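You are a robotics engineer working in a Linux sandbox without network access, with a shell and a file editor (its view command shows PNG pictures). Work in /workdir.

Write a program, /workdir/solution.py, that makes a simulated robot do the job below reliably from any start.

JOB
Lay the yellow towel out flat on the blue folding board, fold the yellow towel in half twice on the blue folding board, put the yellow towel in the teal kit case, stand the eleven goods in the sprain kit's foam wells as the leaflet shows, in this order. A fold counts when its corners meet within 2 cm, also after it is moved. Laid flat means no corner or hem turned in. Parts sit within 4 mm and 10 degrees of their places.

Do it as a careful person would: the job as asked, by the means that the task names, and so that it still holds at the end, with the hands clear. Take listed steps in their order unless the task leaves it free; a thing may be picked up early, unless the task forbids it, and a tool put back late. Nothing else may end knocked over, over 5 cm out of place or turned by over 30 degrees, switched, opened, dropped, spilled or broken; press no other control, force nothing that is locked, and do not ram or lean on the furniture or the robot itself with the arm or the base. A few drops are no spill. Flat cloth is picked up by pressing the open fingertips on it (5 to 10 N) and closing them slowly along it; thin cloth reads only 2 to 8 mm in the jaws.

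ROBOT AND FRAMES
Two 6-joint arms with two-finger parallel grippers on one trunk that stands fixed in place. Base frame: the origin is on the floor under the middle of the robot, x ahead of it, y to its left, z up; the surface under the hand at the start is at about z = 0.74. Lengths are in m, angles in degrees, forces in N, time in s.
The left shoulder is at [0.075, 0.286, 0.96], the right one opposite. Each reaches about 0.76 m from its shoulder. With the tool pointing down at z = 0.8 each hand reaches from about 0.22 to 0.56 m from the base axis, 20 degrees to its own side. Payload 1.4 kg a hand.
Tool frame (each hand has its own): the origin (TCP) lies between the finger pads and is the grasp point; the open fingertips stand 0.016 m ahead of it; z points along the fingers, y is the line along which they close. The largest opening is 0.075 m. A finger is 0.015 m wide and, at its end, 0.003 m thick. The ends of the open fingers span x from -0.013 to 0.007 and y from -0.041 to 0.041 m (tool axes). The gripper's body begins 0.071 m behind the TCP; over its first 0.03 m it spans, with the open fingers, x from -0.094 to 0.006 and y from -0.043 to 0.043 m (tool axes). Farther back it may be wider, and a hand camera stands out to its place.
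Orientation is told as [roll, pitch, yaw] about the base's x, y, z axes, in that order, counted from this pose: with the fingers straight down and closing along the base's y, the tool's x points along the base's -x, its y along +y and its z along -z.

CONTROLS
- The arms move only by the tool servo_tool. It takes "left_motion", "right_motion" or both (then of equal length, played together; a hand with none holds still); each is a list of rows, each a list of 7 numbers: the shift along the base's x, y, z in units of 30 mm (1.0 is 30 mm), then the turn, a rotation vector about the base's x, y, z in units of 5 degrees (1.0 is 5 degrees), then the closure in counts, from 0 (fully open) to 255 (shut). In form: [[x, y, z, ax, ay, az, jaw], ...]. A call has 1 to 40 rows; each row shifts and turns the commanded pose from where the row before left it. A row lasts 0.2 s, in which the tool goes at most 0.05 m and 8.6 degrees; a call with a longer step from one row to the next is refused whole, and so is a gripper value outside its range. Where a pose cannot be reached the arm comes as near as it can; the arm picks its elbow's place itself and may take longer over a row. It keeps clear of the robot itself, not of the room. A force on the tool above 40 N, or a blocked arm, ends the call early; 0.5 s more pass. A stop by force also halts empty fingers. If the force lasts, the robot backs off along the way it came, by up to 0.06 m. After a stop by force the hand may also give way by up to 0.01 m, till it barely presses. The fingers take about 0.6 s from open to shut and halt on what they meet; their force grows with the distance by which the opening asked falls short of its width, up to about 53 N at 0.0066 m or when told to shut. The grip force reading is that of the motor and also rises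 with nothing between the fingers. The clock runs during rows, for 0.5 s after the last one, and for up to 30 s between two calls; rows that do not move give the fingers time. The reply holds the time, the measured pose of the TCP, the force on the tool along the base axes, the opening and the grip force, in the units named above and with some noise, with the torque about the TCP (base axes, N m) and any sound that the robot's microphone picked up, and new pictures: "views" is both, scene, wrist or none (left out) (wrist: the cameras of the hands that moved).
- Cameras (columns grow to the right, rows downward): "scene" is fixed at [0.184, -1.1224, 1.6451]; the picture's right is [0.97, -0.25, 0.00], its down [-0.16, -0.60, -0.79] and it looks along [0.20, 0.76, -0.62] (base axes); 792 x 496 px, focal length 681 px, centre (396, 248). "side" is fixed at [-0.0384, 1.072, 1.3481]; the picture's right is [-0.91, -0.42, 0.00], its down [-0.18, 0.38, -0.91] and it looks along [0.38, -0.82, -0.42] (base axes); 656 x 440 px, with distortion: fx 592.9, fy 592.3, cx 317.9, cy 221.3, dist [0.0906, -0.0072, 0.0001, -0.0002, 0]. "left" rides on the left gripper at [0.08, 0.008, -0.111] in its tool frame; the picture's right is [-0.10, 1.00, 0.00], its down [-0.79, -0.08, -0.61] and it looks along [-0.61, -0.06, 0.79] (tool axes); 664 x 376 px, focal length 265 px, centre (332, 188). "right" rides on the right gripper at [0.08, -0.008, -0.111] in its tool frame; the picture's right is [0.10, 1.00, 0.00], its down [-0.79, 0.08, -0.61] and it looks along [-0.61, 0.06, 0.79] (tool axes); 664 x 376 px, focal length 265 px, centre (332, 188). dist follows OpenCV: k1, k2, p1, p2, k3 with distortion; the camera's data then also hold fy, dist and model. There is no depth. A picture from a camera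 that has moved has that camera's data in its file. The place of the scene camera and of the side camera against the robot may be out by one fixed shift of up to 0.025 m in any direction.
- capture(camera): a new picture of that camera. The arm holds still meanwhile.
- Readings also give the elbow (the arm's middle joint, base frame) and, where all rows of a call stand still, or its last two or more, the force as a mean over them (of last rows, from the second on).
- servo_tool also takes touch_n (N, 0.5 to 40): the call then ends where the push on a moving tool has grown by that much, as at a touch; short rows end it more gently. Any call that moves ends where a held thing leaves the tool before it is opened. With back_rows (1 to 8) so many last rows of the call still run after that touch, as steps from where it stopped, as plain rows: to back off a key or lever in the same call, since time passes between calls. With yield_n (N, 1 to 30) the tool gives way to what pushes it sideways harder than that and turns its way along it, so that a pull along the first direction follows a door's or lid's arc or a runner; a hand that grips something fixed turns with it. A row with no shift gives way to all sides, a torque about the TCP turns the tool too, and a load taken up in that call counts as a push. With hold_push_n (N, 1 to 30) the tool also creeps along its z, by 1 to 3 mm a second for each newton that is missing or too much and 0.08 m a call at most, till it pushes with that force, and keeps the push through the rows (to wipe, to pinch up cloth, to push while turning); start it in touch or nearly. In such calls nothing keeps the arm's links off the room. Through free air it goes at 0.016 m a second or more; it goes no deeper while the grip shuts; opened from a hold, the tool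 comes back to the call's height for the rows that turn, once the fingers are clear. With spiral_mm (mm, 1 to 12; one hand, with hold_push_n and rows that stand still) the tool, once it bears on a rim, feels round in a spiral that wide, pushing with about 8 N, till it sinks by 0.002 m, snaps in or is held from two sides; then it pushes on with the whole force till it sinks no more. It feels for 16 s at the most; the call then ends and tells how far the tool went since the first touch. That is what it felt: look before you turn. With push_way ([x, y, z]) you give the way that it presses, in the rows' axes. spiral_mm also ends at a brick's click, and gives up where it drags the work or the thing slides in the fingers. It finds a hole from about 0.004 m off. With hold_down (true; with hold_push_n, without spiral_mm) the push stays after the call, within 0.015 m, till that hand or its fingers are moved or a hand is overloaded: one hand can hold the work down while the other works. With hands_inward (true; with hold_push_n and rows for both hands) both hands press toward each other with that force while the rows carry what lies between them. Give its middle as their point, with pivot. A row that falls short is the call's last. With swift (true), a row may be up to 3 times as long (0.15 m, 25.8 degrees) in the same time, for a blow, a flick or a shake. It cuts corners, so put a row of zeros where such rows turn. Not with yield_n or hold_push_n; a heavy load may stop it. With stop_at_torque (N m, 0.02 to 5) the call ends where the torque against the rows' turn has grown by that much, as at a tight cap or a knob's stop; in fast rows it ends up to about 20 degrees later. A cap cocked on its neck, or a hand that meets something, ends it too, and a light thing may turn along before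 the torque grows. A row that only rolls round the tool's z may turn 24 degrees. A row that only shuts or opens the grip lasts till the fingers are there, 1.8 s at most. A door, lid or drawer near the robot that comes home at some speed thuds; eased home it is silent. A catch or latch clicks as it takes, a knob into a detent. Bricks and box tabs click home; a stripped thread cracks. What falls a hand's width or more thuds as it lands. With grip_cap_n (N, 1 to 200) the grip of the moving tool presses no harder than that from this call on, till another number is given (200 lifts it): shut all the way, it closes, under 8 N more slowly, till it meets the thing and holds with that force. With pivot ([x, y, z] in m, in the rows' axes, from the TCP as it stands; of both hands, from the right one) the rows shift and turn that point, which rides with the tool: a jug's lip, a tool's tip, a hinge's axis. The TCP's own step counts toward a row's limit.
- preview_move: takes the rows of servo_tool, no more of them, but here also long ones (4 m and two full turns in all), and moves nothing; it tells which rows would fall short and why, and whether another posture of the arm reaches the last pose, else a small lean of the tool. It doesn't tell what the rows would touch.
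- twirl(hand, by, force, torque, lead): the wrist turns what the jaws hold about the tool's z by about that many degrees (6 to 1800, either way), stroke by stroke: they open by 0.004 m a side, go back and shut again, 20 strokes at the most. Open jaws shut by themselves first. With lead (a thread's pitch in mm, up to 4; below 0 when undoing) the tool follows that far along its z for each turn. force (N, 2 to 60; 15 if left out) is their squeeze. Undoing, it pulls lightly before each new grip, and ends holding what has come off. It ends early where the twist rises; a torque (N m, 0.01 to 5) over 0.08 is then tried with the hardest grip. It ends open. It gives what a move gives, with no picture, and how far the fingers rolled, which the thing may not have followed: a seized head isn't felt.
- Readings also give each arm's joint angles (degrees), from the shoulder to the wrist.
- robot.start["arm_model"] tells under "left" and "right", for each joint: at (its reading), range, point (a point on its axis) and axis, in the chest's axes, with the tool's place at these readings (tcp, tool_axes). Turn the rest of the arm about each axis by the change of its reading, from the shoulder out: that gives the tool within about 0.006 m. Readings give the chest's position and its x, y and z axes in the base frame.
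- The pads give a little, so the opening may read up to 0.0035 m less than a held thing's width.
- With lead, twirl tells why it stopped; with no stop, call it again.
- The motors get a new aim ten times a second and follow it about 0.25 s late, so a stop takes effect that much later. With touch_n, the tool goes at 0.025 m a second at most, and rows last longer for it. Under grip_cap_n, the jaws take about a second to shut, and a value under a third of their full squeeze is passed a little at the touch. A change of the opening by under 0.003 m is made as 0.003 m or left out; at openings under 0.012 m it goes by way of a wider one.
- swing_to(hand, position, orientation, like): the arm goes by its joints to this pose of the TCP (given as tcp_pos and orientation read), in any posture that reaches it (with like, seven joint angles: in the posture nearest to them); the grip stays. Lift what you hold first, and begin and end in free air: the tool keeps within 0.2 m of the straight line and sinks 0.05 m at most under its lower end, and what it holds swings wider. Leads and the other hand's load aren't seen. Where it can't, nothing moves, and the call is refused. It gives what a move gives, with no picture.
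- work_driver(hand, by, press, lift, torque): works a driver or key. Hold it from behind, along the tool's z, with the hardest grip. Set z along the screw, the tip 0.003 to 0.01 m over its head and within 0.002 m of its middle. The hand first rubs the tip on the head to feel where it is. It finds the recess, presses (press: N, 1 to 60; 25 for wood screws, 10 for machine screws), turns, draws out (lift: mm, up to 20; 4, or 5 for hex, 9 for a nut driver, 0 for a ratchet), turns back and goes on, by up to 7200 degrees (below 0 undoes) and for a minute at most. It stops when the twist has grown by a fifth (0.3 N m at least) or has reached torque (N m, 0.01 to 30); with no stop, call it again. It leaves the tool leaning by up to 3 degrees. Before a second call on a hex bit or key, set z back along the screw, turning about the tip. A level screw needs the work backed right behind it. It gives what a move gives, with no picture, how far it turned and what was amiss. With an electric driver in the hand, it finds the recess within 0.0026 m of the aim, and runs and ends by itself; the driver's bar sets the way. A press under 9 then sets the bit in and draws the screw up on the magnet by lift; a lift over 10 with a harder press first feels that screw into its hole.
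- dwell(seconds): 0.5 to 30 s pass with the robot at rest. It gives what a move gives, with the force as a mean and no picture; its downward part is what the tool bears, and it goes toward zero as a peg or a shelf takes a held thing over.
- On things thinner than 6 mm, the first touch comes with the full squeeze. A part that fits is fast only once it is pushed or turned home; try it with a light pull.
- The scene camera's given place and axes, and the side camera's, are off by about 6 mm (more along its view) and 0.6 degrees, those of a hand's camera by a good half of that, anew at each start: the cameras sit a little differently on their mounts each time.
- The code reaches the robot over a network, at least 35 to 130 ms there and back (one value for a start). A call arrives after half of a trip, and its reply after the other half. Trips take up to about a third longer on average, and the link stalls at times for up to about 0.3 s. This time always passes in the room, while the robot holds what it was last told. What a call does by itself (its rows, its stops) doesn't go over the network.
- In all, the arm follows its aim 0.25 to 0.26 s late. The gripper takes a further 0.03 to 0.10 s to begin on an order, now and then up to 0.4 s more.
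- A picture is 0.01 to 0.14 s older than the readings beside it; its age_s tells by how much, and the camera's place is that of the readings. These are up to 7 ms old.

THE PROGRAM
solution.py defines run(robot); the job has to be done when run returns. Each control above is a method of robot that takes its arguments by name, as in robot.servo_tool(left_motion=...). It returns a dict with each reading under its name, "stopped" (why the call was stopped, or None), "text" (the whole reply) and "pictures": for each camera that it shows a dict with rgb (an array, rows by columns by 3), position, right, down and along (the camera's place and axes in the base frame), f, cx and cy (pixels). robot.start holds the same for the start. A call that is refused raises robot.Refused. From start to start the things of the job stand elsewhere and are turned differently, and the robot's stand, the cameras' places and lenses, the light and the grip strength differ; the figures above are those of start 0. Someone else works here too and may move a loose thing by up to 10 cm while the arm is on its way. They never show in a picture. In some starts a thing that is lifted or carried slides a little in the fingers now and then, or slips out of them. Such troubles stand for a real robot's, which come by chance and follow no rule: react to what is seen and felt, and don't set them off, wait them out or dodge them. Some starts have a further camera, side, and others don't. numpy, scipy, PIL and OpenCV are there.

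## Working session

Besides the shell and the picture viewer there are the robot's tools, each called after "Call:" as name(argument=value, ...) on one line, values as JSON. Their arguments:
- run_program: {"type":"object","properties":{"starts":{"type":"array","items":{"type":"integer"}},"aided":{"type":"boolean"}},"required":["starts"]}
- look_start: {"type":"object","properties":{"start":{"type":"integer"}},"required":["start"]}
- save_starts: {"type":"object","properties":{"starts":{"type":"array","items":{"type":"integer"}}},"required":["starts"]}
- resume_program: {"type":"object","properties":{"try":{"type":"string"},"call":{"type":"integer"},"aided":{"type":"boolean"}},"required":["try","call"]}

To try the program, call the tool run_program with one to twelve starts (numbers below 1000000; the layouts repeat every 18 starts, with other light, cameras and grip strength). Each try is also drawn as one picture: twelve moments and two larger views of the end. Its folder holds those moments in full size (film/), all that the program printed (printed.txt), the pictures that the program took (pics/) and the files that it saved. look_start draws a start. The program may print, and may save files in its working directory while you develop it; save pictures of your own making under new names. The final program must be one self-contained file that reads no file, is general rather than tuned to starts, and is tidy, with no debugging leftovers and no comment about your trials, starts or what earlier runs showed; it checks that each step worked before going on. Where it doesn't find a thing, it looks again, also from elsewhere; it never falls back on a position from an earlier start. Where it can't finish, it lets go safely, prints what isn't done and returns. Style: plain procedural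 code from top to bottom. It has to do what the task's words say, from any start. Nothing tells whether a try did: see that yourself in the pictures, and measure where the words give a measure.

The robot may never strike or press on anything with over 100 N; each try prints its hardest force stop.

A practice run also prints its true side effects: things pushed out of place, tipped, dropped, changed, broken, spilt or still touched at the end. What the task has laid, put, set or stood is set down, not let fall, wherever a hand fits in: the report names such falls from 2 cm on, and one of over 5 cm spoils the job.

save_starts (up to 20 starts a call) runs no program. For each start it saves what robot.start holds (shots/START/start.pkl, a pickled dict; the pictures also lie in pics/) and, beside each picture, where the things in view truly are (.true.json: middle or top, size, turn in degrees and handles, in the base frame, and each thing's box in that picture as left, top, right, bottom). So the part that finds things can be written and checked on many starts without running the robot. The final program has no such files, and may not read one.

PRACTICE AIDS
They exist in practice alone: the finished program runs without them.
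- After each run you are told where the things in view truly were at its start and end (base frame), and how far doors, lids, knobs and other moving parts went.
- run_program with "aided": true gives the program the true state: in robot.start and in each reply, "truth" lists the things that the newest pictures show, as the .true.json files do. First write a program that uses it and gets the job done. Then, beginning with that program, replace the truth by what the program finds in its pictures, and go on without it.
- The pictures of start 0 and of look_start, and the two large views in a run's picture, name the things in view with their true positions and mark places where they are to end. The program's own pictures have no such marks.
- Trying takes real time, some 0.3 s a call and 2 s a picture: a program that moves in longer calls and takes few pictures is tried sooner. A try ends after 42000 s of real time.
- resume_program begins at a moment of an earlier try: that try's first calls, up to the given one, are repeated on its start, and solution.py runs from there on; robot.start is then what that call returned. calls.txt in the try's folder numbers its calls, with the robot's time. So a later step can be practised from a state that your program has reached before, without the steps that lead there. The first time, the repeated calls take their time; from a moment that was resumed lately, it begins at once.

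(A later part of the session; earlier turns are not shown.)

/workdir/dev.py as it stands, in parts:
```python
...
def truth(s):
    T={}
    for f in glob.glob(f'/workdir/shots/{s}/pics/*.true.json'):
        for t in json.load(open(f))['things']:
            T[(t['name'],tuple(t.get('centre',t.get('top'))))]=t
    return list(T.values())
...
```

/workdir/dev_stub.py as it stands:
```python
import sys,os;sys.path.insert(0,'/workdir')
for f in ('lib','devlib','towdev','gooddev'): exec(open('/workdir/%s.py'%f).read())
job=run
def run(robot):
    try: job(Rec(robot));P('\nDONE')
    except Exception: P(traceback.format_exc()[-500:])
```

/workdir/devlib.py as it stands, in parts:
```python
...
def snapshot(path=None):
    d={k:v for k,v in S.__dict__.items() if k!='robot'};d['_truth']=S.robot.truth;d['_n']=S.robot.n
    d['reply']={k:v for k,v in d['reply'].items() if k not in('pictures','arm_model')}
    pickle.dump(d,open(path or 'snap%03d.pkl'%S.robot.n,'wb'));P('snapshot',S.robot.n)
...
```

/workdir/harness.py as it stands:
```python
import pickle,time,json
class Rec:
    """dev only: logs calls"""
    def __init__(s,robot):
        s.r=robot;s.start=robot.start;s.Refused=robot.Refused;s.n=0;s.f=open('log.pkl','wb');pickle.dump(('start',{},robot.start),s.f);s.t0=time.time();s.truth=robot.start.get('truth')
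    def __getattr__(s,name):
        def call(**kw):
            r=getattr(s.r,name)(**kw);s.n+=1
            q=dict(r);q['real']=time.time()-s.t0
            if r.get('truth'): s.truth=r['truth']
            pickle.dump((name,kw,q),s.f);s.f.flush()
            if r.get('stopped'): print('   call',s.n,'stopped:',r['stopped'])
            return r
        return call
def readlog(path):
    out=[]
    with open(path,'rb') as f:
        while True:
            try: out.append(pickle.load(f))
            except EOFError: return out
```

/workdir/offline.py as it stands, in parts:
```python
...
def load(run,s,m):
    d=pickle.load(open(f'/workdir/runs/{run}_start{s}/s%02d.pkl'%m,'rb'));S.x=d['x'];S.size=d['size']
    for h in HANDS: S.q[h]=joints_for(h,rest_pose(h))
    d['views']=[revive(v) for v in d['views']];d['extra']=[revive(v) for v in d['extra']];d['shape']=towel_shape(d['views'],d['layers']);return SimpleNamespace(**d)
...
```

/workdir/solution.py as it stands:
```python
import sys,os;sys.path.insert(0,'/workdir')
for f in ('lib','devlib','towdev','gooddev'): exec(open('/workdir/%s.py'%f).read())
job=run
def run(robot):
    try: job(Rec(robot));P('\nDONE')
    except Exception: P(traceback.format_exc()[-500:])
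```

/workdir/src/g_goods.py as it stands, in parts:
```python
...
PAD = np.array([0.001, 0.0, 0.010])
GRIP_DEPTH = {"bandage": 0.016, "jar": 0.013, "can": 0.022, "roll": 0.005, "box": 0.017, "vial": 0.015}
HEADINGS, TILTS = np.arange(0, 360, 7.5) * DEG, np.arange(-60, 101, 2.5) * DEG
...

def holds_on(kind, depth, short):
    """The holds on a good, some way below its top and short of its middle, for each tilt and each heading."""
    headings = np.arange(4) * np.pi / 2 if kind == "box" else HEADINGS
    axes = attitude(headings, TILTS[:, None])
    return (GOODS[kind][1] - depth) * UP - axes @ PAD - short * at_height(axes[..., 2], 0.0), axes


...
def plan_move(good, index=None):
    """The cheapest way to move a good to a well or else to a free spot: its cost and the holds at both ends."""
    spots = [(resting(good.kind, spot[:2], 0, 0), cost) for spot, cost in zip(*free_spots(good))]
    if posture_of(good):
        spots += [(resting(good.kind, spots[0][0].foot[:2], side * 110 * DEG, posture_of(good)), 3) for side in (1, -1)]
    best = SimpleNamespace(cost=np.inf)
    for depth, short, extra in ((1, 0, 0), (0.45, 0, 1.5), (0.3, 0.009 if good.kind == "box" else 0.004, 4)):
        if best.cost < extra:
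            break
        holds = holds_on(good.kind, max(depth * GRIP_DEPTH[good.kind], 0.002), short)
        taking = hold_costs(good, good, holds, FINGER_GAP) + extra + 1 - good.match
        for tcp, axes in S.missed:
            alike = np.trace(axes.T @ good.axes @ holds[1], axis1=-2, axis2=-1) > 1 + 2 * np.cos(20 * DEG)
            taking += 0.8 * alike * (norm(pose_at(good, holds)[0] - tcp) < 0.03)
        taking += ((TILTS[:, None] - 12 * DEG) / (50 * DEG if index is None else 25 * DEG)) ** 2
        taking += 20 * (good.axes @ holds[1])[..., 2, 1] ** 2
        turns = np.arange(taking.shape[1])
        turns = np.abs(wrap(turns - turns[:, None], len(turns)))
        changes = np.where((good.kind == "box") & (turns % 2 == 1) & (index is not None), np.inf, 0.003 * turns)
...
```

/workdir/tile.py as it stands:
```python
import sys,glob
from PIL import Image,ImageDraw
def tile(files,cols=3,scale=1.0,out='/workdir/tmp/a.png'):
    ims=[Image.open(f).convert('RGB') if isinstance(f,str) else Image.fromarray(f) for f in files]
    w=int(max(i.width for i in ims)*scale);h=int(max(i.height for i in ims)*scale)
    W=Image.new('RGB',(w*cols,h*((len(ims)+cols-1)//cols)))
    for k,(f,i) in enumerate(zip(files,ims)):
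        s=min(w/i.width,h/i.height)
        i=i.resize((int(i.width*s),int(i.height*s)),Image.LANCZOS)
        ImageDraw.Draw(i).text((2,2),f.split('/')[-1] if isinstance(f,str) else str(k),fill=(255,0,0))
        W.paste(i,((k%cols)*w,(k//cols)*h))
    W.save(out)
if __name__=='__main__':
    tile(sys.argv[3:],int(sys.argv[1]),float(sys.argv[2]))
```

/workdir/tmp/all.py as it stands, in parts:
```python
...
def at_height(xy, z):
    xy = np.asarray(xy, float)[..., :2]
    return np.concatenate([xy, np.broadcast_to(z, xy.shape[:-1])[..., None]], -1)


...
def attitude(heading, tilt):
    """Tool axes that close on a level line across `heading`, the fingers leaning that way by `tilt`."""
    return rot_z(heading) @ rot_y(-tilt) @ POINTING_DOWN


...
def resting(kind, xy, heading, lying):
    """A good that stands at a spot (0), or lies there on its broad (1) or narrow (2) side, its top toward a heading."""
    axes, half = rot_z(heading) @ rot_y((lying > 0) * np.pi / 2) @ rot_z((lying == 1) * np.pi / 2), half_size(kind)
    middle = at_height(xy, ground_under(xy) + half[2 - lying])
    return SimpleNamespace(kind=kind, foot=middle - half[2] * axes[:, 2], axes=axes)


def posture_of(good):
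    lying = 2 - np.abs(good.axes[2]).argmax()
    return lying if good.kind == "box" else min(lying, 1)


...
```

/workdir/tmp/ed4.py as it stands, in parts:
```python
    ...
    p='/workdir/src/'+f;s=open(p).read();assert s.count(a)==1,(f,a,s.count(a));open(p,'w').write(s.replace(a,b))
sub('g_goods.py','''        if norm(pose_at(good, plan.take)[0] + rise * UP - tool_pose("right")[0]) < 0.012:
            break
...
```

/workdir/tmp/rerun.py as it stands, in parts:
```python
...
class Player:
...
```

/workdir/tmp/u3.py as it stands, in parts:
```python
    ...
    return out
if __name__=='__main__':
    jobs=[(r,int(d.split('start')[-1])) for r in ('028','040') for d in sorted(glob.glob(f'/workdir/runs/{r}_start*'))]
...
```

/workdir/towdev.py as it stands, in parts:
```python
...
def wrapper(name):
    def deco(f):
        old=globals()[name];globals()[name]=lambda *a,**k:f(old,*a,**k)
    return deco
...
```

```bash
cd /workdir; cat src/f_goods_sight.py
```

```text
# -------------------------------------------------------------------------------------- seeing the goods
# A good has a kind, a foot (the middle of its underside) and axes, of which z runs from its foot to its top.
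# Its pose is found by moving a coloured model of it until that covers the most pixels of the same colours.

# Each kind's profile from the middle of its foot to that of its top: share of its width, height, colour so far.
PROFILES = {
    "bandage": [(0.89, 0, "beige"), (0.99, 0.003, "beige"), (0.98, 0.0153, "beige"), (0.98, 0.0342, "navy"),
                (0.98, 0.048, "beige"), (0.88, 0.05, "beige"), (0, 0.05, "beige")],
    "jar": [(0.93, 0, "green"), (0.99, 0.002, "green"), (0.97, 0.0395, "green"), (0, 0.041, "green")],
    "can": [(1.01, 0.0035, "white"), (1.01, 0.0638, "blue"), (0.9, 0.087, "white"), (0, 0.09, "white")],
    "roll": [(0.65, 0, "brown"), (1, 0, "white"), (1, 0.024, "grey"), (0.65, 0.025, "white"), (0, 0.025, "brown")],
    "box": [(0.98, 0, "red"), (0.97, 0.0548, "red"), (0, 0.055, "red")],
    "vial": [(0.9, 0, "pink"), (1.02, 0.012, "pink"), (1, 0.034, "pink"), (0.85, 0.0415, "pink"),
             (0.64, 0.051, "white"), (0, 0.052, "white")],
}
TOWEL_TOP = 0.775
MAIN_COLOUR = {"bandage": "beige", "jar": "green", "can": "blue", "roll": "brown", "box": "red", "vial": "pink"}

# Each colour's ranges of warmth, coolness and light, the mix of red, green and blue that measures it, and its weight.
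COLOURS = {
    "beige": ((0.08, 0.26), (-0.22, -0.06), (0.12, 1.1), (1, 0, -1), 1),
    "navy": ((-0.7, 0.05), (0.22, 0.9), (0.0, 0.4), (-1, 0, 1), 0.7),
    "green": ((-2, -0.07), (-1.2, -0.03), (0.08, 1.1), (-0.5, 1, -0.5), 1),
    "blue": ((-2, -0.3), (0.38, 1.5), (0.08, 0.8), (0, -1, 1), 1),
    "brown": ((0.1, 0.6), (-0.9, -0.18), (0.0, 0.6), (1, 0, -0.9), 1),
    "red": ((0.45, 2), (-0.6, 0.06), (0.05, 0.9), (1, -1, 0), 1),
    "pink": ((0.2, 0.85), (0.08, 0.5), (0.1, 1.1), (1, -1, 0), 1),
    "white": ((-0.08, 0.04), (0.03, 0.11), (0.25, 2), None, 0.3),
    "grey": ((-0.15, 0.06), (-0.05, 0.115), (0.15, 0.76), None, 0.3),
}


def half_size(kind):
    radius, height = GOODS[kind]
    return np.r_[BOX_HALF if kind == "box" else (radius, radius), height / 2]


def girth(kind, angles):
    """Points round a good's cross-section."""
    around = direction(angles)
    return around / (np.abs(around).max(-1, keepdims=True) if kind == "box" else 1) * half_size(kind)[:2]


def outline_points(kind):
    """Points round a good's foot and top, in its axes."""
    return np.vstack([at_height(girth(kind, np.arange(16) * np.pi / 8), z) for z in (0.0, GOODS[kind][1])])


def middle_of(good):
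    return good.foot + good.axes[:, 2] * GOODS[good.kind][1] / 2


@cache
def surface(kind, step):
    """For each part of a good its colour, points all over it, and the outward area that each point stands for."""
    parts, start = [], np.zeros(2)
    for *end, colour in PROFILES[kind]:
        size = half_size(kind)[:2].mean()
        count = int(np.pi * (start[0] + end[0]) * size * norm((end - start) * [size, 1]) / step ** 2) + 8
        along, angles = (np.arange(count)[:, None] + 0.5) / count, np.arange(count) * 2.39996
        points, beside, ahead = (at_height(spot[:, :1] * girth(kind, angles + turn), spot[:, 1])
                                 for shift, turn in ((0, 0), (0, 1e-4), (1e-4, 0))
                                 for spot in [start + (along + shift) * (end - start)])
        areas = np.cross(beside - points, ahead - points) * 2e8 * np.pi / count
        parts.append((colour, points, areas * COLOURS[colour][4]))
        start = np.array(end)
    return parts


def pixels_in(view, colour):
    ranges = zip((view.warm, view.cool, view.light), COLOURS[colour])
    return np.all([(values > low) & (values < high) for values, (low, high) in ranges], 0)


def hulls_of(mask):
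    filled = mask.astype(np.uint8)
    for outline in cv2.findContours(filled, cv2.RETR_EXTERNAL, cv2.CHAIN_APPROX_SIMPLE)[0]:
        cv2.fillConvexPoly(filled, cv2.convexHull(outline), 1)
    return filled > 0


def likeness(view, colour):
    """From 1 where a picture shows a colour to -1 where it does not, passing 0 halfway across each edge."""
    if colour not in view.likeness:
        own, mix = pixels_in(view, colour), COLOURS[colour][3]
        if colour == "brown":
            own = hulls_of(own | grow(own, 8) & (view.light < 0.2) & (view.cool < -0.01) & (view.warm > -0.02))
        if colour == "red":
            own = hulls_of(own)
        if colour == "white":
            own |= view.smooth[..., 1:].min(2) > FULL - 8
        like = 2.0 * own - 1
        if mix:
            amount = view.shade @ np.float32(mix)
            peak = cv2.dilate(amount * own, np.ones((7, 7)))
            like = np.where(own & grow(own, -2), 1, np.clip(4 * amount / np.maximum(peak, 1e-6) - 2, -1, 1))
            like[(peak <= 0) | (amount > 1.3 * peak)] = -1
        like, haze = (cv2.GaussianBlur(like.astype(np.float32), (0, 0), blur) for blur in (0.8, 3))
        view.likeness[colour] = np.dstack([like, np.ones_like(like), like - haze])
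    return view.likeness[colour]


def covered_by(view, goods, margin):
    return grow(np.any([np.zeros(view.hidden.shape)] + [silhouette(view, good) for good in goods], 0), margin)


def evidence(view, good):
    """What a picture tells about each of a good's colours, leaving out what other goods hide or mimic."""
    others = [other for other in S.goods if other is not good]
    before = [other for other in others if norm(middle_of(other) - view.pose[0]) < norm(middle_of(good) - view.pose[0])]
    alike = covered_by(view, [other for other in others if other.kind == good.kind], 2) & ~covered_by(view, [good], -2)
    free = ~covered_by(view, before, 2) & ~alike & (view.hidden == 0)
    free[[0, -1]] = free[:, [0, -1]] = False
    return {colour: likeness(view, colour) * free[..., None] for *_, colour in PROFILES[good.kind]}


def coverage(good, feet, axes, view, maps, step):
    """For many poses: the pixels that agree less those that don't, those seen, the edges that agree, all pixels."""
    totals = np.zeros((len(feet), 4))
    sunk = FOAM_Z if outside_box(to_frame(S.x[CASE], good.foot), CASE_HALF) < 0 else 0
    cameras, alongs = ((view.pose[0] - feet)[:, None] @ axes)[:, 0], view.pose[1][:, 2] @ axes
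    for colour, points, areas in surface(good.kind, step):
        facing = np.maximum(cameras @ areas.T - (points * areas).sum(1), 0)
        points, facing = points[facing.any(0)], facing[:, facing.any(0)]
        spots = feet[:, None] + points @ axes.transpose(0, 2, 1)
        depths = np.maximum(alongs @ points.T - (cameras * alongs).sum(1, keepdims=True), 0.03)
        pixels = facing * view.f ** 2 / depths ** 3 * np.clip((spots[..., 2] - sunk) / 0.002 + 0.5, 0, 1)
        totals += np.c_[(pixels[:, None] @ sample(maps[colour], project(view, spots)))[:, 0], pixels.sum(1)]
    return totals


def agreement(good, view):
    """What share of a good is in a picture's sight, and how well that matches the picture."""
    totals = coverage(good, good.foot[None], good.axes[None], view, evidence(view, good), 0.004)[0]
    return totals[1] / (totals[3] + 1e-6), totals[0] / (totals[1] + 0.05 * totals[3] + 1e-6)


def fit_good(good, views, shifts, turns=(), pivot=None):
    """Where pictures show a good, given some likely shifts and turns about a pivot, and how well it matches there."""
    freedoms = np.array([np.r_[shift, 0, 0, 0] for shift in shifts] + [np.r_[0, 0, 0, turn] for turn in turns])
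    maps, pivot = [evidence(view, good) for view in views], middle_of(good) if pivot is None else pivot
    mean, root, chance = np.zeros(len(freedoms)), np.eye(len(freedoms)), np.random.default_rng(0)
    step = 0.0012 * 1.5 ** int(np.log(max(min(norm(good.foot - view.pose[0]) for view in views) / 0.15, 1)) / 0.4)

    def judge(amounts, step):
        moves = amounts @ freedoms
        turn = Rotation.from_rotvec(moves[:, 3:]).as_matrix()
        feet, axes = pivot + moves[:, :3] + turn @ (good.foot - pivot), turn @ good.axes
        return feet, axes, np.array([coverage(good, feet, axes, *each, step) for each in zip(views, maps)])

    for rounds in range(12):
        steps = chance.normal(size=(8 * len(mean) + 8, len(mean))) @ root
        trials = mean + np.vstack([steps, -steps])
        totals = judge(trials, step * (2 if rounds < 6 else 1))[2]
        scores = totals @ ([1, 0, 0.5, 0] if rounds < 3 else [0.1, 0, 2, 0])
        scores = (scores / (0.2 * np.sqrt(totals[..., 3].mean(1, keepdims=True)) + 1)).sum(0)
        best = trials[np.argsort(2.5 * np.log1p(trials ** 2 / 4).sum(1) - scores)[:len(trials) // 5]]
        root = np.linalg.cholesky(0.25 * root.T @ root + 0.75 * (best - mean).T @ (best - mean) / len(best)).T
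        mean = best.mean(0)
    feet, axes, totals = judge(mean[None], step)
    shares = totals[:, 0] / (totals[:, 0, 3:] + 1e-6)
    return SimpleNamespace(kind=good.kind, foot=feet[0], axes=axes[0], shown=shares[:, 1].max(),
                           explained=totals[:, 0, 0].sum(), match=shares[:, 0].sum() / (shares[:, 1].sum() + 0.05))


def ground_under(points):
    """The height of the table, the board, the case or the towel in it."""
    local = to_frame(S.x[CASE], points)
    outside = outside_box(local, CASE_HALF)
    ground = np.where(outside_box(to_frame(S.x[BOARD], points), BOARD_HALF) < 0.003, BOARD_Z, TABLE_Z)
    ground = np.where(outside < 0.003, np.where(outside > -0.007, RIM_Z, FOAM_Z), ground)
    return np.where(outside_box(local - BAY_MIDDLE, BAY_HALF) < -0.015, TOWEL_TOP, ground)


def resting(kind, xy, heading, lying):
    """A good that stands at a spot (0), or lies there on its broad (1) or narrow (2) side, its top toward a heading."""
    axes, half = rot_z(heading) @ rot_y((lying > 0) * np.pi / 2) @ rot_z((lying == 1) * np.pi / 2), half_size(kind)
    middle = at_height(xy, ground_under(xy) + half[2 - lying])
    return SimpleNamespace(kind=kind, foot=middle - half[2] * axes[:, 2], axes=axes)


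def posture_of(good):
    lying = 2 - np.abs(good.axes[2]).argmax()
    return lying if good.kind == "box" else min(lying, 1)


def stands(good):
    return good.axes[2, 2] > np.cos(8 * DEG)


def fit_resting(good, view, spread, turn):
    """Where a picture shows a good that keeps its posture on level ground; a level view may be off in height."""
    turns = [turn * UP] * (good.kind == "box" or not stands(good))
    level = unit(view.pose[0] - middle_of(good))[2] < 0.35
    seen = fit_good(good, [view], np.diag([spread, spread, 0.006 if level else 0.0007]), turns)
    seen.foot[2], seen.distance = good.foot[2], norm(middle_of(seen) - view.pose[0])
    return seen


def stands_out(good, view):
    """Whether a good shows against the table, the board or the case, unlike a picture or a thing in the room."""
    body = silhouette(view, good)
    around = grow(body, 7) & ~grow(body, 3) & ~covered_by(view, S.goods, 2) & (view.hidden == 0)
    table = (np.abs(view.warm) < 0.05) & (np.abs(view.cool) < 0.05) & (view.light > 0.45)
    wanted = 0.65 if good.kind == "roll" else 0.35
    return (pixels_in(view, MAIN_COLOUR[good.kind])[around].sum() < 0.3 * around.sum()
            and (ground_under(middle_of(good)) > TABLE_Z or (table | view.teal)[around].sum() > wanted * around.sum()))


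def best_posture(kind, view, uv, postures):
    """The good that best explains a picture round a pixel, of those that rest in one of these ways."""
    seen = []
    for lying in postures:
        level = half_size(kind)[2 - lying] * (2 if kind == "roll" and not lying else 1)
        xy = on_level(view, uv, ground_under(on_level(view, uv, TABLE_Z + level)) + level)[:2]
        headings = np.arange(3 if kind == "box" else 6 if lying else 1) * np.pi / 3
        seen += [fit_resting(resting(kind, xy, heading, lying), view, 0.007, 0.5) for heading in headings]
    return max(seen, key=lambda good: good.explained if kind == "box" else good.match)


def doubt_posture(good, seen, view):
    """For the box, or a good that matches a picture poorly, another way of resting that is clearly better, if any."""
    if good.kind == "box" or seen.match < 0.68:
        goods, now = S.goods, posture_of(good)
        forget(good)
        other = best_posture(good.kind, view, project(view, middle_of(seen)),
                             [lying for lying in range(3 if good.kind == "box" else 2) if lying != now])
        S.goods = goods
        match, lead = (0.6, 1.1 if posture_of(other) else 1) if good.kind == "box" else (seen.match + 0.09, 0.85)
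        better = other.match > max(match, 0.45) and other.explained > lead * seen.explained
        return other if better and other.shown > 0.6 else None


def good_in_patch(view, kind, uv, may_lie):
    """The standing or lying good that best explains a patch of its main colour, if there is one."""
    radius, height = GOODS[kind]
    spot = on_level(view, uv.mean(0), TABLE_Z + height / 2)
    area = len(uv) * (norm(spot - view.pose[0]) / view.f) ** 2 / (2 * radius * (0.008 if kind == "roll" else height))
    if norm(spot - view.pose[0]) > 0.65 or not 0.05 < area < 8 or outside_box(spot[:2] - [0.48, -0.05], [0.4, 0.65]) > 0:
        return None
    seen = best_posture(kind, view, uv.mean(0), [0])
    seen = may_lie and doubt_posture(seen, seen, view) or seen
    return seen if seen.match > 0.35 and seen.shown > 0.6 and stands_out(seen, view) else None


def forget(good):
    S.goods = [other for other in S.goods if other is not good]


def see_goods(view, fallen=()):
    """Bring the loose goods up to date with a picture: move those it shows, drop those it lacks, add new ones."""
    for good in sorted(S.goods, key=lambda good: norm(good.foot - view.pose[0])):
        distance = norm(middle_of(good) - view.pose[0])
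        shown, match = agreement(good, view) if good.well is None else (0, 0)
        if shown > 0.4 and distance < max(1.5 * good.distance, 0.3):
            seen = fit_resting(good, view, 0.005 + 0.01 * distance, 0.15)
            other = doubt_posture(good, seen, view) if norm((good.foot - tip_of("right"))[:2]) < 0.04 else None
            if other or seen.match < 0.3 and (seen.shown > 0.5 or shown > 0.7 and match < -0.5):
                forget(good)
                S.goods += [SimpleNamespace(well=None, shifted=False, **vars(other))] if other else []
            elif seen.match > 0.3 and distance < max(good.distance, 0.2):
                vars(good).update(vars(seen))
    towel = view.yellow & (view.warm < -0.4 * view.cool)
    for kind, colour in MAIN_COLOUR.items():
        own = pixels_in(view, colour) & ~towel & (view.hidden == 0) & ~covered_by(view, S.goods, 5)
        patches, count = ndimage.label(grow(grow(grow(own, -1), 5 if kind == "bandage" else 3), -1))
        for label in np.flatnonzero(np.bincount(patches.ravel())[1:] > 12) + 1:
            seen = good_in_patch(view, kind, pixels_of(patches == label), kind in fallen)
            if seen and all(norm(middle_of(good) - middle_of(seen)) > 0.018 + 0.02 * seen.distance for good in S.goods):
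                S.goods.append(SimpleNamespace(well=None, shifted=False, **vars(seen)))
```

```bash
cd /workdir; cat tmp/rerun.py; cat tmp/r7.py; cat tmp/dryg.py | head -70; cat devlib.py | head -70
```

```text
"""exact offline re-execution of a logged run: feeds the logged replies to the program"""
import sys,glob,pickle;sys.path.insert(0,'/workdir')
from harness import readlog
import numpy as np
np.set_printoptions(precision=3,suppress=True,linewidth=220)
class Diverged(BaseException): pass
class Player:
    Refused=type('Refused',(Exception,),{})
        s.log=readlog(path);s.start=s.log[0][2];s.n=0;s.truth=s.start.get('truth');s.t0=1e18;s.strict=True
    def __getattr__(s,name):
        def call(**kw):
            s.n+=1
            if s.n>=len(s.log): raise Diverged('end')
            nm,k,r=s.log[s.n]
            if nm!=name or k.get('camera')!=kw.get('camera'): raise Diverged('call %d %s %s'%(s.n,nm,name))
            if r.get('truth'): s.truth=r['truth']
            return r
        return call
import os;os.environ['OMP_NUM_THREADS']=os.environ['OPENBLAS_NUM_THREADS']='1'
exec(open('/workdir/tmp/rerun.py').read())
exec(''.join(open(f).read() for f in sorted(glob.glob('/workdir/src/[a-y]_*.py'))))
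cv2.setNumThreads(1)
old=fit_view;LOG=[]
def fit_view(view,stages,cs,lo):
    r=old(view,stages,cs,lo);LOG.append((cs,lo,r[2].tolist(),round(r[3]),(r[0][CASE]-S.x[CASE])));return r
oldl=locate
def locate(view):
    LOG.clear();r=oldl(view);N[0]+=1;N[1]+=r
    l=LOG[-1]
    if r and (l[0]>.001 or l[1]>1): print('  ',rb.n,view.camera,'ACCEPT',l,'first',LOG[0][2],flush=True)
    for l in LOG[:-1]:
        a=np.array(l[2])
        if l[0]>.001 and a[:,0].sum()>=25 and (a[:,0]>=.65*a[:,1]-8).all() and l[3]<45: print('  ',rb.n,view.camera,'gated',l,'first',LOG[0][2],flush=True)
    return r
for a in sys.argv[1:]:
    r_,s=a.split(':');rb=Player(f'/workdir/runs/{r_}_start{s}/log.pkl');N=[0,0]
    if r_>='029': pack_towel=lambda:None
    try: run(rb);e='finished'
    except Diverged as x: e=x
    print(a,e,len(rb.log),N,flush=True)
import sys,os,numpy as np,cv2,time;sys.path.insert(0,'/workdir')
import fake,dev
from types import SimpleNamespace
for s in map(int,sys.argv[1:]):
    os.makedirs(f'/workdir/tmp/runs/000_start{s}',exist_ok=True);os.chdir(f'/workdir/tmp/runs/000_start{s}')
    M={'__name__':'m'};exec(compile(open('/workdir/solution.py').read(),'solution.py','exec'),M);S=M['S'];M['give_under']=lambda h,p:np.zeros(3)
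    f=fake.Fake(s);T=f.start['truth']=dev.truth(s);rng=np.random.default_rng(s)
    M['locate']=lambda v:setattr(v,'located',1) or setattr(v,'case_seen',rng.random()<.9)
    G=[SimpleNamespace(kind=k,foot=np.array(t['centre'])-M['GOODS'][k][1]/2*M['UP'],axes=M['rot_z']((t['yaw']+90)*M['DEG']),well=None,shifted=False,match=.8,distance=.2) for t in T for k in [t['name'].split()[-1]] if k in M['GOODS']]
    real=M['see_goods']
    def see(view,fallen=()):
        keep=[SimpleNamespace(**vars(g)) for g in S.goods];old=S.goods;S.goods=keep
        if rng.random()<.1: real(view,fallen)
        S.goods=old+[g for g in G if not any(g is h for h in old) and rng.random()<.7]
    M['see_goods']=see
    fg=M['fit_good']
    def fit(good,views,*a):
        if rng.random()<.1: fg(good,views,*a)
        return SimpleNamespace(kind=good.kind,foot=good.foot+rng.normal(size=3)*.001,axes=good.axes,shown=.9,explained=100+rng.normal()*3,match=.8 if rng.random()<.8 else .1)
    M['fit_good']=fit
    tk=M['take']
    def take(p): fake.THICK[0]=float(M['width_of'](p.good.kind,p.take));tk(p)
    M['take']=take
    M['rows_for'].__globals__['JOINT_FRICTION'][:]=1e-6
    M['pack_towel']=lambda:0;t0=time.time();M['run'](f);print(open('dev.txt').read()[-2500:],time.time()-t0)
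import sys,os,pickle,traceback
from harness import *
np.set_printoptions(precision=3,suppress=True,linewidth=220)
F=open('dev.txt','w') if '/runs/' in os.getcwd() else sys.stdout
def P(*a): print(*a,file=F,flush=True)
def start_no(): return int(os.getcwd().split('start')[-1].split('_')[0])
def true_towel():
    T=[t for t in (S.robot.truth or []) if 'towel' in t['name']]
    return T[0] if T else None
def map_image(shape,marks=(),T=None,title=''):
    g=level_grid(from_frame(S.x[CASE],BAY_MIDDLE) if 'bay' in title else S.x[BOARD],.23,.0015)[::-1,::-1];im=np.zeros(g.shape[:2]+(3,),np.float32)
    for v in shape.views[::-1]:
        uv=project(v,at_height(g,BOARD_Z+.002));m=in_sight(v,uv);im[m]=sample(v.rgb,uv)[m]
    im=np.ascontiguousarray(im.astype(np.uint8));px=lambda p:tuple(np.round((g[0,0]-np.asarray(p)[:2])[::-1]/.0015).astype(int).tolist())
    for p,c in zip(shape.outline[::2],shape.clear[::2]): cv2.circle(im,px(p),0,(0,255,0) if c else (255,0,255))
    for p in marks: cv2.drawMarker(im,px(p),(255,255,255),0,9)
    if T:
        for k,p in enumerate(T['own_corners']): cv2.circle(im,px(p),4,(255,0,0));cv2.putText(im,'%d:%d'%(k,p[2]*1000-746),tuple(np.array(px(p))+5),0,.35,(255,255,255))
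    cv2.putText(im,title,(3,12),0,.42,(255,80,80));return im
NOTE=[0]
def note(tag,shape=None,marks=()):
    T=true_towel();NOTE[0]+=1
    P(tag,'call',S.robot.n,'t',S.reply['clock'],'real %d'%(time.time()-S.robot.t0),'open',[opening(h) for h in HANDS],'spread %.2f views %s clear %.2f'%(shape.spread,[int(v.located) for v in shape.views],shape.clear.mean()) if shape else '',T and (T['lies_open'],T['own_corners']))
    if shape is not None: cv2.imwrite('m%02d.png'%NOTE[0],map_image(shape,marks,T,'%d %s %s'%(start_no(),tag,T and T['lies_open']))[...,::-1])
def snapshot(path=None):
    d={k:v for k,v in S.__dict__.items() if k!='robot'};d['_truth']=S.robot.truth;d['_n']=S.robot.n
    d['reply']={k:v for k,v in d['reply'].items() if k not in('pictures','arm_model')}
    pickle.dump(d,open(path or 'snap%03d.pkl'%S.robot.n,'wb'));P('snapshot',S.robot.n)
def restore(robot,path):
    S.__dict__.clear();d=pickle.load(open('/workdir/runs/'+path,'rb'));S.robot=robot;robot.truth=d.pop('_truth');robot.n=d.pop('_n');S.__dict__.update(d)
def run_no(): return int(os.path.basename(os.getcwd()).split('_')[0])
def shot(cam,tag):
    p=S.robot.capture(camera=cam)['pictures'][cam];NOTE[0]+=1;im=np.ascontiguousarray(p['rgb'][...,::-1])
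    if cam in HANDS: im=im[68:,178:486]
    cv2.putText(im,'%d %s %s'%(run_no(),cam,tag),(3,12),0,.42,(80,80,255));cv2.imwrite('m%02d.png'%NOTE[0],im)
def corners_true(): return np.array(true_towel()['own_corners'])
def report(tag,hands):
    S.robot.capture(camera='scene')
    P('  ',tag,[(h,np.sort((norm(corners_true()-tip_of(h))*1000).round())[:2],opening(h)) for h in hands])
def gaps(tag,shape):
    C=corners_true();D=norm(C[:,None]-C)*1000
    r=cv2.minAreaRect(shape.outline.astype(np.float32))
    P('GAPS',tag,np.sort(D[np.triu_indices(4,1)]).round(),'xy',np.sort(norm((C[:,None]-C)[...,:2])[np.triu_indices(4,1)]*1000).round()[[1,5]],((C-[0,0,.746])*1000).round().astype(int).tolist(),'rect',np.round(r[1],4),'sides',sides_of(four_corners(shape)))
def resume(robot,snap,n=None):
    restore(robot,snap);take_readings(robot.start)
    if n: robot.n=n
    for h in HANDS:
        S.aim[h]=forward(h,S.q[h]);S.doubt[h][:,0,0]+=(2*DEG)**2;S.jaw[h]=OPEN if opening(h)>.07 else opening(h) if opening(h)>.012 else 0
def wide(cam,tag):
    p=S.robot.capture(camera=cam)['pictures'][cam];NOTE[0]+=1;im=np.ascontiguousarray(p['rgb'][...,::-1])
    im=im[100:300,232:432] if cam in HANDS else im
    im=cv2.resize(im,(308,308),interpolation=cv2.INTER_CUBIC)
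    cv2.putText(im,'%d %s %s'%(run_no(),cam,tag),(3,12),0,.42,(80,80,255));cv2.imwrite('m%02d.png'%NOTE[0],im)
def watch(cam,point,half,tag):
    v=make_view(cam,S.robot.capture(camera=cam)['pictures'][cam]);NOTE[0]+=1
    uv=project(v,np.asarray(point,float));r=max(half*v.f/norm(point-v.pose[0]),12)
    im=cv2.resize(cv2.getRectSubPix(v.rgb,(int(2*r),int(2*r)),tuple(uv.tolist())),(308,308),interpolation=cv2.INTER_CUBIC).clip(0,255).astype(np.uint8)[...,::-1].copy()
    cv2.putText(im,'%d %s %s'%(run_no(),cam,tag),(3,12),0,.42,(80,80,255));cv2.imwrite('m%02d.png'%NOTE[0],im)
def full(cam,tag):
    p=S.robot.capture(camera=cam)['pictures'][cam];NOTE[0]+=1;im=cv2.resize(np.ascontiguousarray(p['rgb'][:300,150:514,::-1]),(308,308),interpolation=cv2.INTER_AREA)
    cv2.putText(im,'%d %s %s'%(run_no(),cam,tag),(3,12),0,.42,(80,80,255));cv2.imwrite('m%02d.png'%NOTE[0],im)
```

```bash
cd /workdir; cat harness.py; cat gooddev.py | head -70; cat runs/040_start122/printed.txt; tail -22 runs/040_start122/calls.txt | cut -c1-150
```

```text
import pickle,time,json
class Rec:
    """dev only: logs calls"""
    def __init__(s,robot):
        s.r=robot;s.start=robot.start;s.Refused=robot.Refused;s.n=0;s.f=open('log.pkl','wb');pickle.dump(('start',{},robot.start),s.f);s.t0=time.time();s.truth=robot.start.get('truth')
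    def __getattr__(s,name):
        def call(**kw):
            r=getattr(s.r,name)(**kw);s.n+=1
            q=dict(r);q['real']=time.time()-s.t0
            if r.get('truth'): s.truth=r['truth']
            pickle.dump((name,kw,q),s.f);s.f.flush()
            if r.get('stopped'): print('   call',s.n,'stopped:',r['stopped'])
            return r
        return call
def readlog(path):
    out=[]
    with open(path,'rb') as f:
        while True:
            try: out.append(pickle.load(f))
            except EOFError: return out
# dev wrappers for the goods
DEVG=SimpleNamespace(n=0,case=None,limit=205*60)
def T_case(): return [t for t in (S.robot.truth or []) if t['name']=='teal kit case' and 'centre' in t]
def mine(p): return at_height(from_frame(np.r_[S.x[CASE][:2],S.x[BOARD][2]],np.array(p[:2])-DEVG.case),p[2])
def mm(v): return str((np.asarray(v)*1000).round().astype(int).tolist()).replace(', ',',')
def W(*a): print(*a,end=' ',file=F,flush=True)
def true_of(good,within=.03):
    if DEVG.case is None: return None
    c=middle_of(good);T=[t for t in S.robot.truth if t['name'].endswith(good.kind) and norm(mine(t['centre'])-c)<within]
    return min(T,key=lambda t:norm(mine(t['centre'])-c)) if T else None
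def err(good,within=.03):
    t=true_of(good,within);return '?' if t is None else mm(middle_of(good)-mine(t['centre']))+'%d/%d'%(np.arccos(min(good.axes[2,2],1))/DEG,t['tilt'])
@wrapper('look_at_goods')
def _(old):
    view=old();DEVG.n+=1;f=sys._getframe(2);tag=f.f_code.co_name
    if T_case(): DEVG.case=np.array(T_case()[0]['centre'][:2])
    pickle.dump(dict(view=slim(view),tag=tag,T=S.robot.truth,x=S.x,goods=S.goods,target=S.held,tool=tool_pose('right'),width=opening('right'),filled=S.filled,case_seen=view.case_seen,call=S.robot.n),open('g%03d.pkl'%DEVG.n,'wb'));return view
@wrapper('see_goods')
def _(old,view,fallen=()):
    before=list(S.goods);old(view,fallen);new=[g for g in S.goods if not any(g is b for b in before)];gone=[g for g in before if not any(g is b for b in S.goods)]
    if not S.handled: W('s%d+%d'%(DEVG.n,len(new)));new=[g for g in new if DEVG.case is not None and true_of(g,.008) is None]
    for g in new: W('NEW%d'%DEVG.n,g.kind,mm(g.foot[:2]),err(g),'m%.2f'%g.match)
    for g in gone: W('GONE%d'%DEVG.n,g.kind,mm(g.foot[:2]),err(g))
@wrapper('plan_for')
def _(old,index):
    if time.time()-S.robot.t0>DEVG.limit: raise Stuck('dev time')
    p=old(index);W('\n%d%s%s t%d c%.1f g%d #%d'%(index,p.good.kind[:3],'*' if p.index is None else '',np.arccos(-p.take[1][2,2])/DEG*np.sign(p.take[1][2,0]),p.cost,DEVG.n+1,S.robot.n));DEVG.good=p.good;return p
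@wrapper('work_jaws')
def _(old,widths,**k):
    if 'grip_cap_n' in k: g=DEVG.good;W('see',err(g))
    r=old(widths,**k)
    if 'grip_cap_n' in k: W('w%.0f'%(opening('right')*1000))
    return r
@wrapper('look_in_hand')
def _(old):
    h=S.held.hold;v=old();W('|%d%d%s'%(v.located,v.case_seen,'' if S.held.hold is not h else 'NOFIT'),err(S.held));return v
@wrapper('has_entered')
def _(old,good,index):
    r=old(good,index);W('in' if r else 'OUT'+mm(good.foot-well_place(index).foot));return r
@wrapper('check_seated')
def _(old,good,view):
    n=DEVG.n;old(good,view);last=len(S.filled)==11 and DEVG.__dict__.get('full');DEVG.full=len(S.filled)==11
    if not last or DEVG.n>n or good.well is None: W('=>',good.kind[:3] if last else '','ok' if good.well is not None else 'LOOSE','+%d'%(DEVG.n-n) if DEVG.n>n else '',err(good),'t%d r%d'%(S.reply['clock'],(time.time()-S.robot.t0)/60))
@wrapper('follow')
def _(old,*a,**k):
    r=old(*a,**k)
    if not r and 'hold_push_n' not in k: W('{#%d %s}'%(S.robot.n,(S.reply['stopped'] or '')[15:70] or re.findall(r'\(row \d+: ([^;]*); short by ([\d.]+)',S.reply['text'])[:1]))
    return r
def _init(self,*a): Exception.__init__(self,*a);W('MISSED(%s)'%a[0])
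Missed.__init__=_init
def knock(kind):
    S.search,S.handled,S.missed,S.failed,S.looked_from=np.array([.4,-.3]),False,[],[],[];park('left');find_case('right');find_goods()
    p=min((plan_move(g) for g in S.goods if g.kind==kind),key=lambda p:p.cost);DEVG.good=g=p.good;take(p);spots,c=free_spots(g);rng=np.random.default_rng(start_no())
    turns=(rot_z(HEADINGS[::2])[:,None]@rot_y(np.array([72*DEG]))[0]@rot_z(HEADINGS[::4])).reshape(-1,3,3)
    feet=spots[:,None]+.035*UP-(turns@(half_size(kind)*UP))
    cost=c[:,None]+hold_costs(g,SimpleNamespace(foot=feet,axes=turns),g.hold,.006)+rng.random(feet.shape[:2])+10*((turns@g.hold[1])[:,2,1])**2
    i,j=np.unravel_index(cost.argmin(),cost.shape);W('knock',cost.min())
    cross_over(pose_at(SimpleNamespace(foot=feet[i,j],axes=turns[j]),g.hold),0);work_jaws({'right':[.07]*4});S.held=None;S.goods=[]
    glide({'right':[shifted(tool_pose('right'),.06*UP)]});cross_over(rest_pose('right'),OPEN)
    old=globals()['find_goods']
    def f(): S.handled=True;globals()['find_goods']=old;old()
    globals()['find_goods']=f
   call 339 stopped: stopped in row 7 (right hand): the held thing left the tool; the commanded pose is now the measured one
Not done: standing the goods in their wells (there is no way to take the can).
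386 877.6 s capture
387 883.3 s servo_tool
388 883.3 s capture
389 892.1 s servo_tool
390 892.2 s capture
391 896.8 s servo_tool
392 896.9 s capture
393 908.6 s servo_tool
394 908.7 s capture
395 918.1 s servo_tool
396 918.2 s capture
397 926.8 s servo_tool
398 926.9 s capture
399 935.6 s servo_tool
400 935.7 s capture
401 947.7 s servo_tool
402 947.7 s capture
403 957.1 s servo_tool
404 957.2 s capture
405 966.8 s servo_tool
406 966.8 s capture
407 977.1 s servo_tool
```

```bash
cd /workdir; cp -r src tmp/src_040; mkdir -p tmp/runs/000_start122; cat > tmp/v1.py <<'E'
import os;os.environ['OMP_NUM_THREADS']=os.environ['OPENBLAS_NUM_THREADS']='1'
exec(open('/workdir/tmp/rerun.py').read())
os.chdir('/workdir/tmp/runs/000_start122')
exec(open('/workdir/dev_stub.py').read())
@wrapper('plan_for')
def _(old,index):
    if S.robot.n>339: snapshot('plan%03d.pkl'%S.robot.n)
    return old(index)
rb=Player('/workdir/runs/040_start122/log.pkl')
try: run(rb)
except Diverged as e: print(e)
E
time python3 tmp/v1.py; ls tmp/runs/000_start122/plan*; tail -c 600 tmp/runs/000_start122/dev.txt
```

```text
   call 339 stopped: stopped in row 7 (right hand): the held thing left the tool; the commanded pose is now the measured one
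Not done: standing the goods in their wells (there is no way to take the can).
tmp/runs/000_start122/plan344.pkl
tmp/runs/000_start122/plan346.pkl
tmp/runs/000_start122/plan388.pkl
tmp/runs/000_start122/plan392.pkl
tmp/runs/000_start122/plan394.pkl
tmp/runs/000_start122/plan396.pkl
tmp/runs/000_start122/plan398.pkl
tmp/runs/000_start122/plan400.pkl
tmp/runs/000_start122/plan402.pkl
tmp/runs/000_start122/plan404.pkl
tmp/runs/000_start122/plan406.pkl
,-1]90/90 m0.64 MISSED(a good seems out of reach) snapshot 394
NEW51 can [647,-288] [0,1,-1]90/90 m0.63 MISSED(a good seems out of reach) snapshot 396
NEW52 can [647,-287] [1,2,-1]90/90 m0.62 MISSED(a good seems out of reach) snapshot 398
NEW53 can [648,-287] [1,2,-1]90/90 m0.63 MISSED(a good seems out of reach) snapshot 400
NEW54 can [642,-289] [-4,0,-1]90/90 m0.60 MISSED(a good seems out of reach) snapshot 402
NEW55 can [643,-290] [-4,-1,-1]90/90 m0.55 MISSED(a good seems out of reach) snapshot 404
NEW56 can [647,-287] [1,2,-1]90/90 m0.53 MISSED(a good seems out of reach) snapshot 406

DONE
real	1m49.763s
user	1m48.889s
sys	0m0.692s
```

```bash
cd /workdir; grep -c "" /dev/null; for r in 023 026 027 028 029 033 034 035 040; do echo $r $(ls -d runs/${r}_start* | wc -l) $(grep -l "left the tool\|slipped out" runs/${r}_start*/dev.txt | tr '\n' ' '); done; grep -h -o ".\{0,60\}MISSED(a good has slipped out).\{0,120\}" runs/0*/dev.txt | cut -c1-220; grep -h "left the tool" runs/031_start*/calls.txt runs/031_start*/printed.txt | head; python3 - <<'E'
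import sys;sys.path.insert(0,'/workdir')
import dev,numpy as np
D=[]
for s in range(18):
    T=[t for t in dev.truth(s) if t['name'].split()[-1] in('bandage','jar','can','roll','box','vial')]
    d=[(round(np.hypot(t['centre'][0]-.075,t['centre'][1]+.286),2),t['name'].split()[-1]) for t in T];D+=[x[0] for x in d];print(s,sorted(d)[::-1][:4])
print(np.percentile(D,[10,50,75,90]))
E
```

```text
0
023 12 runs/023_start19/dev.txt runs/023_start24/dev.txt
026 12 runs/026_start28/dev.txt
027 12 runs/027_start42/dev.txt
028 12 runs/028_start67/dev.txt
029 12
033 8 runs/033_start499/dev.txt
034 8
035 12
040 12 runs/040_start112/dev.txt runs/040_start113/dev.txt runs/040_start115/dev.txt runs/040_start116/dev.txt runs/040_start117/dev.txt runs/040_start122/dev.txt
72 4 (right hand): the held thing left the tool; the comma} MISSED(a good has slipped out) NEW21 jar [378,-373] [0,-1,0]90/89 m0.70 
61 6 (right hand): the held thing left the tool; the comma} MISSED(a good has slipped out) NEW18 can [564,-397] [-3,4,0]0/0 m0.75 
87 19 (right hand): the held thing left the tool; the comm} MISSED(a good has slipped out) NEW52 vial [505,-152] [-10,5,9]0/32 m0.62 
98 6 (right hand): the held thing left the tool; the comma} MISSED(a good has slipped out) NEW55 vial [500,-153] [7,1,12]0/73 m0.72 
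39 7 (right hand): the held thing left the tool; the comma} MISSED(a good has slipped out) NEW25 can [647,-288] [0,1,-1]90/90 m0.47 NEW26 can [644,-286] [-3,4,-1]90/90 m0.59 MISSED(a good seems out of reach) NE
0 [(np.float64(0.59), 'roll'), (np.float64(0.57), 'jar'), (np.float64(0.56), 'bandage'), (np.float64(0.51), 'vial')]
1 [(np.float64(0.63), 'vial'), (np.float64(0.57), 'vial'), (np.float64(0.56), 'box'), (np.float64(0.53), 'vial')]
2 [(np.float64(0.56), 'jar'), (np.float64(0.54), 'box'), (np.float64(0.52), 'roll'), (np.float64(0.44), 'can')]
3 [(np.float64(0.48), 'vial'), (np.float64(0.44), 'vial'), (np.float64(0.39), 'bandage'), (np.float64(0.38), 'roll')]
4 [(np.float64(0.59), 'vial'), (np.float64(0.57), 'vial'), (np.float64(0.53), 'roll'), (np.float64(0.51), 'jar')]
5 [(np.float64(0.56), 'vial'), (np.float64(0.51), 'vial'), (np.float64(0.49), 'box'), (np.float64(0.48), 'can')]
6 [(np.float64(0.54), 'bandage'), (np.float64(0.53), 'box'), (np.float64(0.51), 'can'), (np.float64(0.46), 'vial')]
7 [(np.float64(0.56), 'vial'), (np.float64(0.5), 'box'), (np.float64(0.45), 'vial'), (np.float64(0.44), 'vial')]
8 [(np.float64(0.49), 'can'), (np.float64(0.46), 'vial'), (np.float64(0.44), 'jar'), (np.float64(0.39), 'box')]
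9 [(np.float64(0.65), 'vial'), (np.float64(0.65), 'box'), (np.float64(0.6), 'vial'), (np.float64(0.59), 'can')]
10 [(np.float64(0.66), 'bandage'), (np.float64(0.52), 'vial'), (np.float64(0.51), 'vial'), (np.float64(0.51), 'box')]
11 [(np.float64(0.49), 'vial'), (np.float64(0.49), 'bandage'), (np.float64(0.47), 'can'), (np.float64(0.41), 'vial')]
12 [(np.float64(0.57), 'vial'), (np.float64(0.52), 'can'), (np.float64(0.42), 'vial'), (np.float64(0.42), 'vial')]
13 [(np.float64(0.71), 'box'), (np.float64(0.57), 'vial'), (np.float64(0.49), 'can'), (np.float64(0.48), 'roll')]
14 [(np.float64(0.55), 'can'), (np.float64(0.48), 'vial'), (np.float64(0.47), 'box'), (np.float64(0.47), 'bandage')]
15 [(np.float64(0.6), 'can'), (np.float64(0.52), 'roll'), (np.float64(0.5), 'box'), (np.float64(0.4), 'vial')]
16 [(np.float64(0.57), 'can'), (np.float64(0.56), 'vial'), (np.float64(0.54), 'vial'), (np.float64(0.52), 'jar')]
17 [(np.float64(0.6), 'roll'), (np.float64(0.58), 'vial'), (np.float64(0.52), 'vial'), (np.float64(0.5), 'can')]
[0.217 0.39  0.49  0.56 ]
```

```bash
cd /workdir; cat > tmp/ed6.py <<'E'
def sub(f,a,b):
    p='/workdir/src/'+f;s=open(p).read();assert s.count(a)==1,(f,a,s.count(a));open(p,'w').write(s.replace(a,b))
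if __name__=='__main__':
    sub('g_goods.py','''def holds_on(kind, depth, short):
    """The holds on a good, some way below its top and short of its middle, for each tilt and each heading."""
    headings = np.arange(4) * np.pi / 2 if kind == "box" else HEADINGS
    axes = attitude(headings, TILTS[:, None])
    return (GOODS[kind][1] - depth) * UP - axes @ PAD - short * at_height(axes[..., 2], 0.0), axes
''','''def holds_on(kind, depth, short, end):
    """The holds on a good for each tilt and heading: some way from its top (1) or foot (-1), short of its middle."""
    headings, half = np.arange(4) * np.pi / 2 if kind == "box" else HEADINGS, GOODS[kind][1] / 2
    axes = np.diag([1, end, end]) @ attitude(headings, TILTS[:, None])
    return (half + end * (half - depth)) * UP - axes @ PAD - short * at_height(axes[..., 2], 0.0), axes
''')
    sub('g_goods.py','''    if posture_of(good):
        spots += [(resting(good.kind, spots[0][0].foot[:2], side * 110 * DEG, posture_of(good)), 3) for side in (1, -1)]
    best = SimpleNamespace(cost=np.inf)
    for depth, short, extra in ((1, 0, 0), (0.45, 0, 1.5), (0.3, 0.009 if good.kind == "box" else 0.004, 4)):
        if best.cost < extra:
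            break
        holds = holds_on(good.kind, max(depth * GRIP_DEPTH[good.kind], 0.002), short)
''','''    grips = [(1, 0, 1, 0), (0.45, 0, 1, 1.5), (0.3, 0.009 if good.kind == "box" else 0.004, 1, 4)]
    if posture_of(good) and index is None:
        spots += [(resting(good.kind, spot.foot[:2], turn * DEG, posture_of(good)), 3 if abs(turn) > 90 else 6)
                  for spot, _ in spots[:2] for turn in (-110, -50, 50, 110)]
        grips.append((1, 0, -1, 6))
    best = SimpleNamespace(cost=np.inf)
    for depth, short, end, extra in grips:
        if best.cost < extra:
            break
        holds = holds_on(good.kind, max(depth * GRIP_DEPTH[good.kind], 0.002), short, end)
''')
E
python3 tmp/ed6.py; cat > tmp/v2.py <<'E'
import os,sys;os.environ['OMP_NUM_THREADS']=os.environ['OPENBLAS_NUM_THREADS']='1'
import glob,pickle,time
exec(''.join(open(f).read() for f in sorted(glob.glob('/workdir/%s/[a-y]_*.py'%sys.argv[1]))))
S.__dict__.update(pickle.load(open('/workdir/tmp/runs/000_start122/plan346.pkl','rb')))
seated=[g for g in S.goods if g.well is not None]
for kind in sys.argv[2:]:
    idx=[i for i,w in enumerate(WELLS) if w[0]==kind][0];print(kind)
    for r in (.3,.42,.5,.55,.6,.65):
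        row=[]
        for h in (0,30,60,90,120,150,180):
            g=resting(kind,np.array([.075+r,-.33]),h*DEG,1);vars(g).update(well=None,shifted=False,match=.7,distance=.2);S.goods=[g]
            a,b=plan_move(g,idx),plan_move(g);row.append('%4.1f/%4.1f'%(a.cost,b.cost))
        print(r,*row,sep='  ',flush=True)
E
time python3 tmp/v2.py src can vial > tmp/o1.txt & python3 tmp/v2.py tmp/src_040 can vial > tmp/o2.txt; wait; cat tmp/o2.txt tmp/o1.txt
```

```text
can
0.3   5.9/ 1.9   5.0/ 1.7   3.1/ 1.1   2.9/ 1.0   2.9/ 1.0   4.9/ 1.4   6.3/ 2.0
0.42   inf/ 6.0   9.9/ 5.5   5.7/ 2.1   3.3/ 1.1   2.9/ 1.0   4.7/ 1.4   4.7/ 1.4
0.5   inf/ inf   inf/ 8.1  10.4/ 5.9   4.4/ 1.9   3.5/ 1.3   4.7/ 1.4   4.7/ 1.4
0.55   inf/ inf   inf/ inf  20.6/ 9.3   7.8/ 3.7   4.8/ 1.5   4.7/ 1.4   4.7/ 1.4
0.6   inf/ inf   inf/ inf   inf/ inf  11.4/ 7.4   3.8/ 1.9   4.7/ 1.4   4.7/ 1.4
0.65   inf/ inf   inf/ inf   inf/ inf  17.2/11.5   7.5/ 4.2   4.7/ 1.5   4.7/ 1.4
vial
0.3   6.6/ 4.2   4.7/ 2.0   3.6/ 1.3   3.6/ 1.3   3.6/ 1.3   5.2/ 1.6   5.3/ 1.7
0.42   inf/ 5.8   inf/ 5.7   6.0/ 3.4   3.6/ 1.3   3.7/ 1.4   5.2/ 1.6   5.2/ 1.6
0.5   inf/ inf   inf/ 7.3   inf/ 6.8   5.2/ 2.5   4.0/ 1.6   5.2/ 1.6   5.2/ 1.6
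0.55   inf/ inf   inf/ inf   inf/ 8.9   9.4/ 5.9   4.6/ 1.6   5.2/ 1.6   5.2/ 1.6
0.6   inf/ inf   inf/ inf   inf/ inf  16.2/10.5   5.6/ 2.7   5.2/ 1.6   5.2/ 1.6
0.65   inf/ inf   inf/ inf   inf/ inf   inf/18.5  12.8/ 9.3   5.6/ 2.2   5.3/ 1.7
can
0.3   5.9/ 1.9   5.0/ 1.7   3.1/ 1.1   2.9/ 1.0   2.9/ 1.0   4.9/ 1.4   6.3/ 2.0
0.42   inf/ 6.0   9.9/ 5.5   5.7/ 2.1   3.3/ 1.1   2.9/ 1.0   4.7/ 1.4   4.7/ 1.4
0.5   inf/12.1   inf/ 8.1  10.4/ 5.9   4.4/ 1.9   3.5/ 1.3   4.7/ 1.4   4.7/ 1.4
0.55   inf/12.1   inf/12.1  20.6/ 9.3   7.8/ 3.7   4.8/ 1.5   4.7/ 1.4   4.7/ 1.4
0.6   inf/12.3   inf/16.9   inf/12.5  11.4/ 7.4   3.8/ 1.9   4.7/ 1.4   4.7/ 1.4
0.65   inf/13.4   inf/16.9   inf/16.4  17.2/11.5   7.5/ 4.2   4.7/ 1.5   4.7/ 1.4
vial
0.3   6.6/ 4.2   4.7/ 2.0   3.6/ 1.3   3.6/ 1.3   3.6/ 1.3   5.2/ 1.6   5.3/ 1.7
0.42   inf/ 5.8   inf/ 5.7   6.0/ 3.4   3.6/ 1.3   3.7/ 1.4   5.2/ 1.6   5.2/ 1.6
0.5   inf/12.4   inf/ 7.3   inf/ 6.8   5.2/ 2.5   4.0/ 1.6   5.2/ 1.6   5.2/ 1.6
0.55   inf/12.4   inf/12.4   inf/ 8.9   9.4/ 5.9   4.6/ 1.6   5.2/ 1.6   5.2/ 1.6
0.6   inf/12.8   inf/13.4   inf/13.3  16.2/10.5   5.6/ 2.7   5.2/ 1.6   5.2/ 1.6
0.65   inf/13.8   inf/14.8   inf/ inf   inf/18.5  12.8/ 9.3   5.6/ 2.2   5.3/ 1.7
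real	1m49.076s
user	1m43.368s
sys	0m4.520s
```

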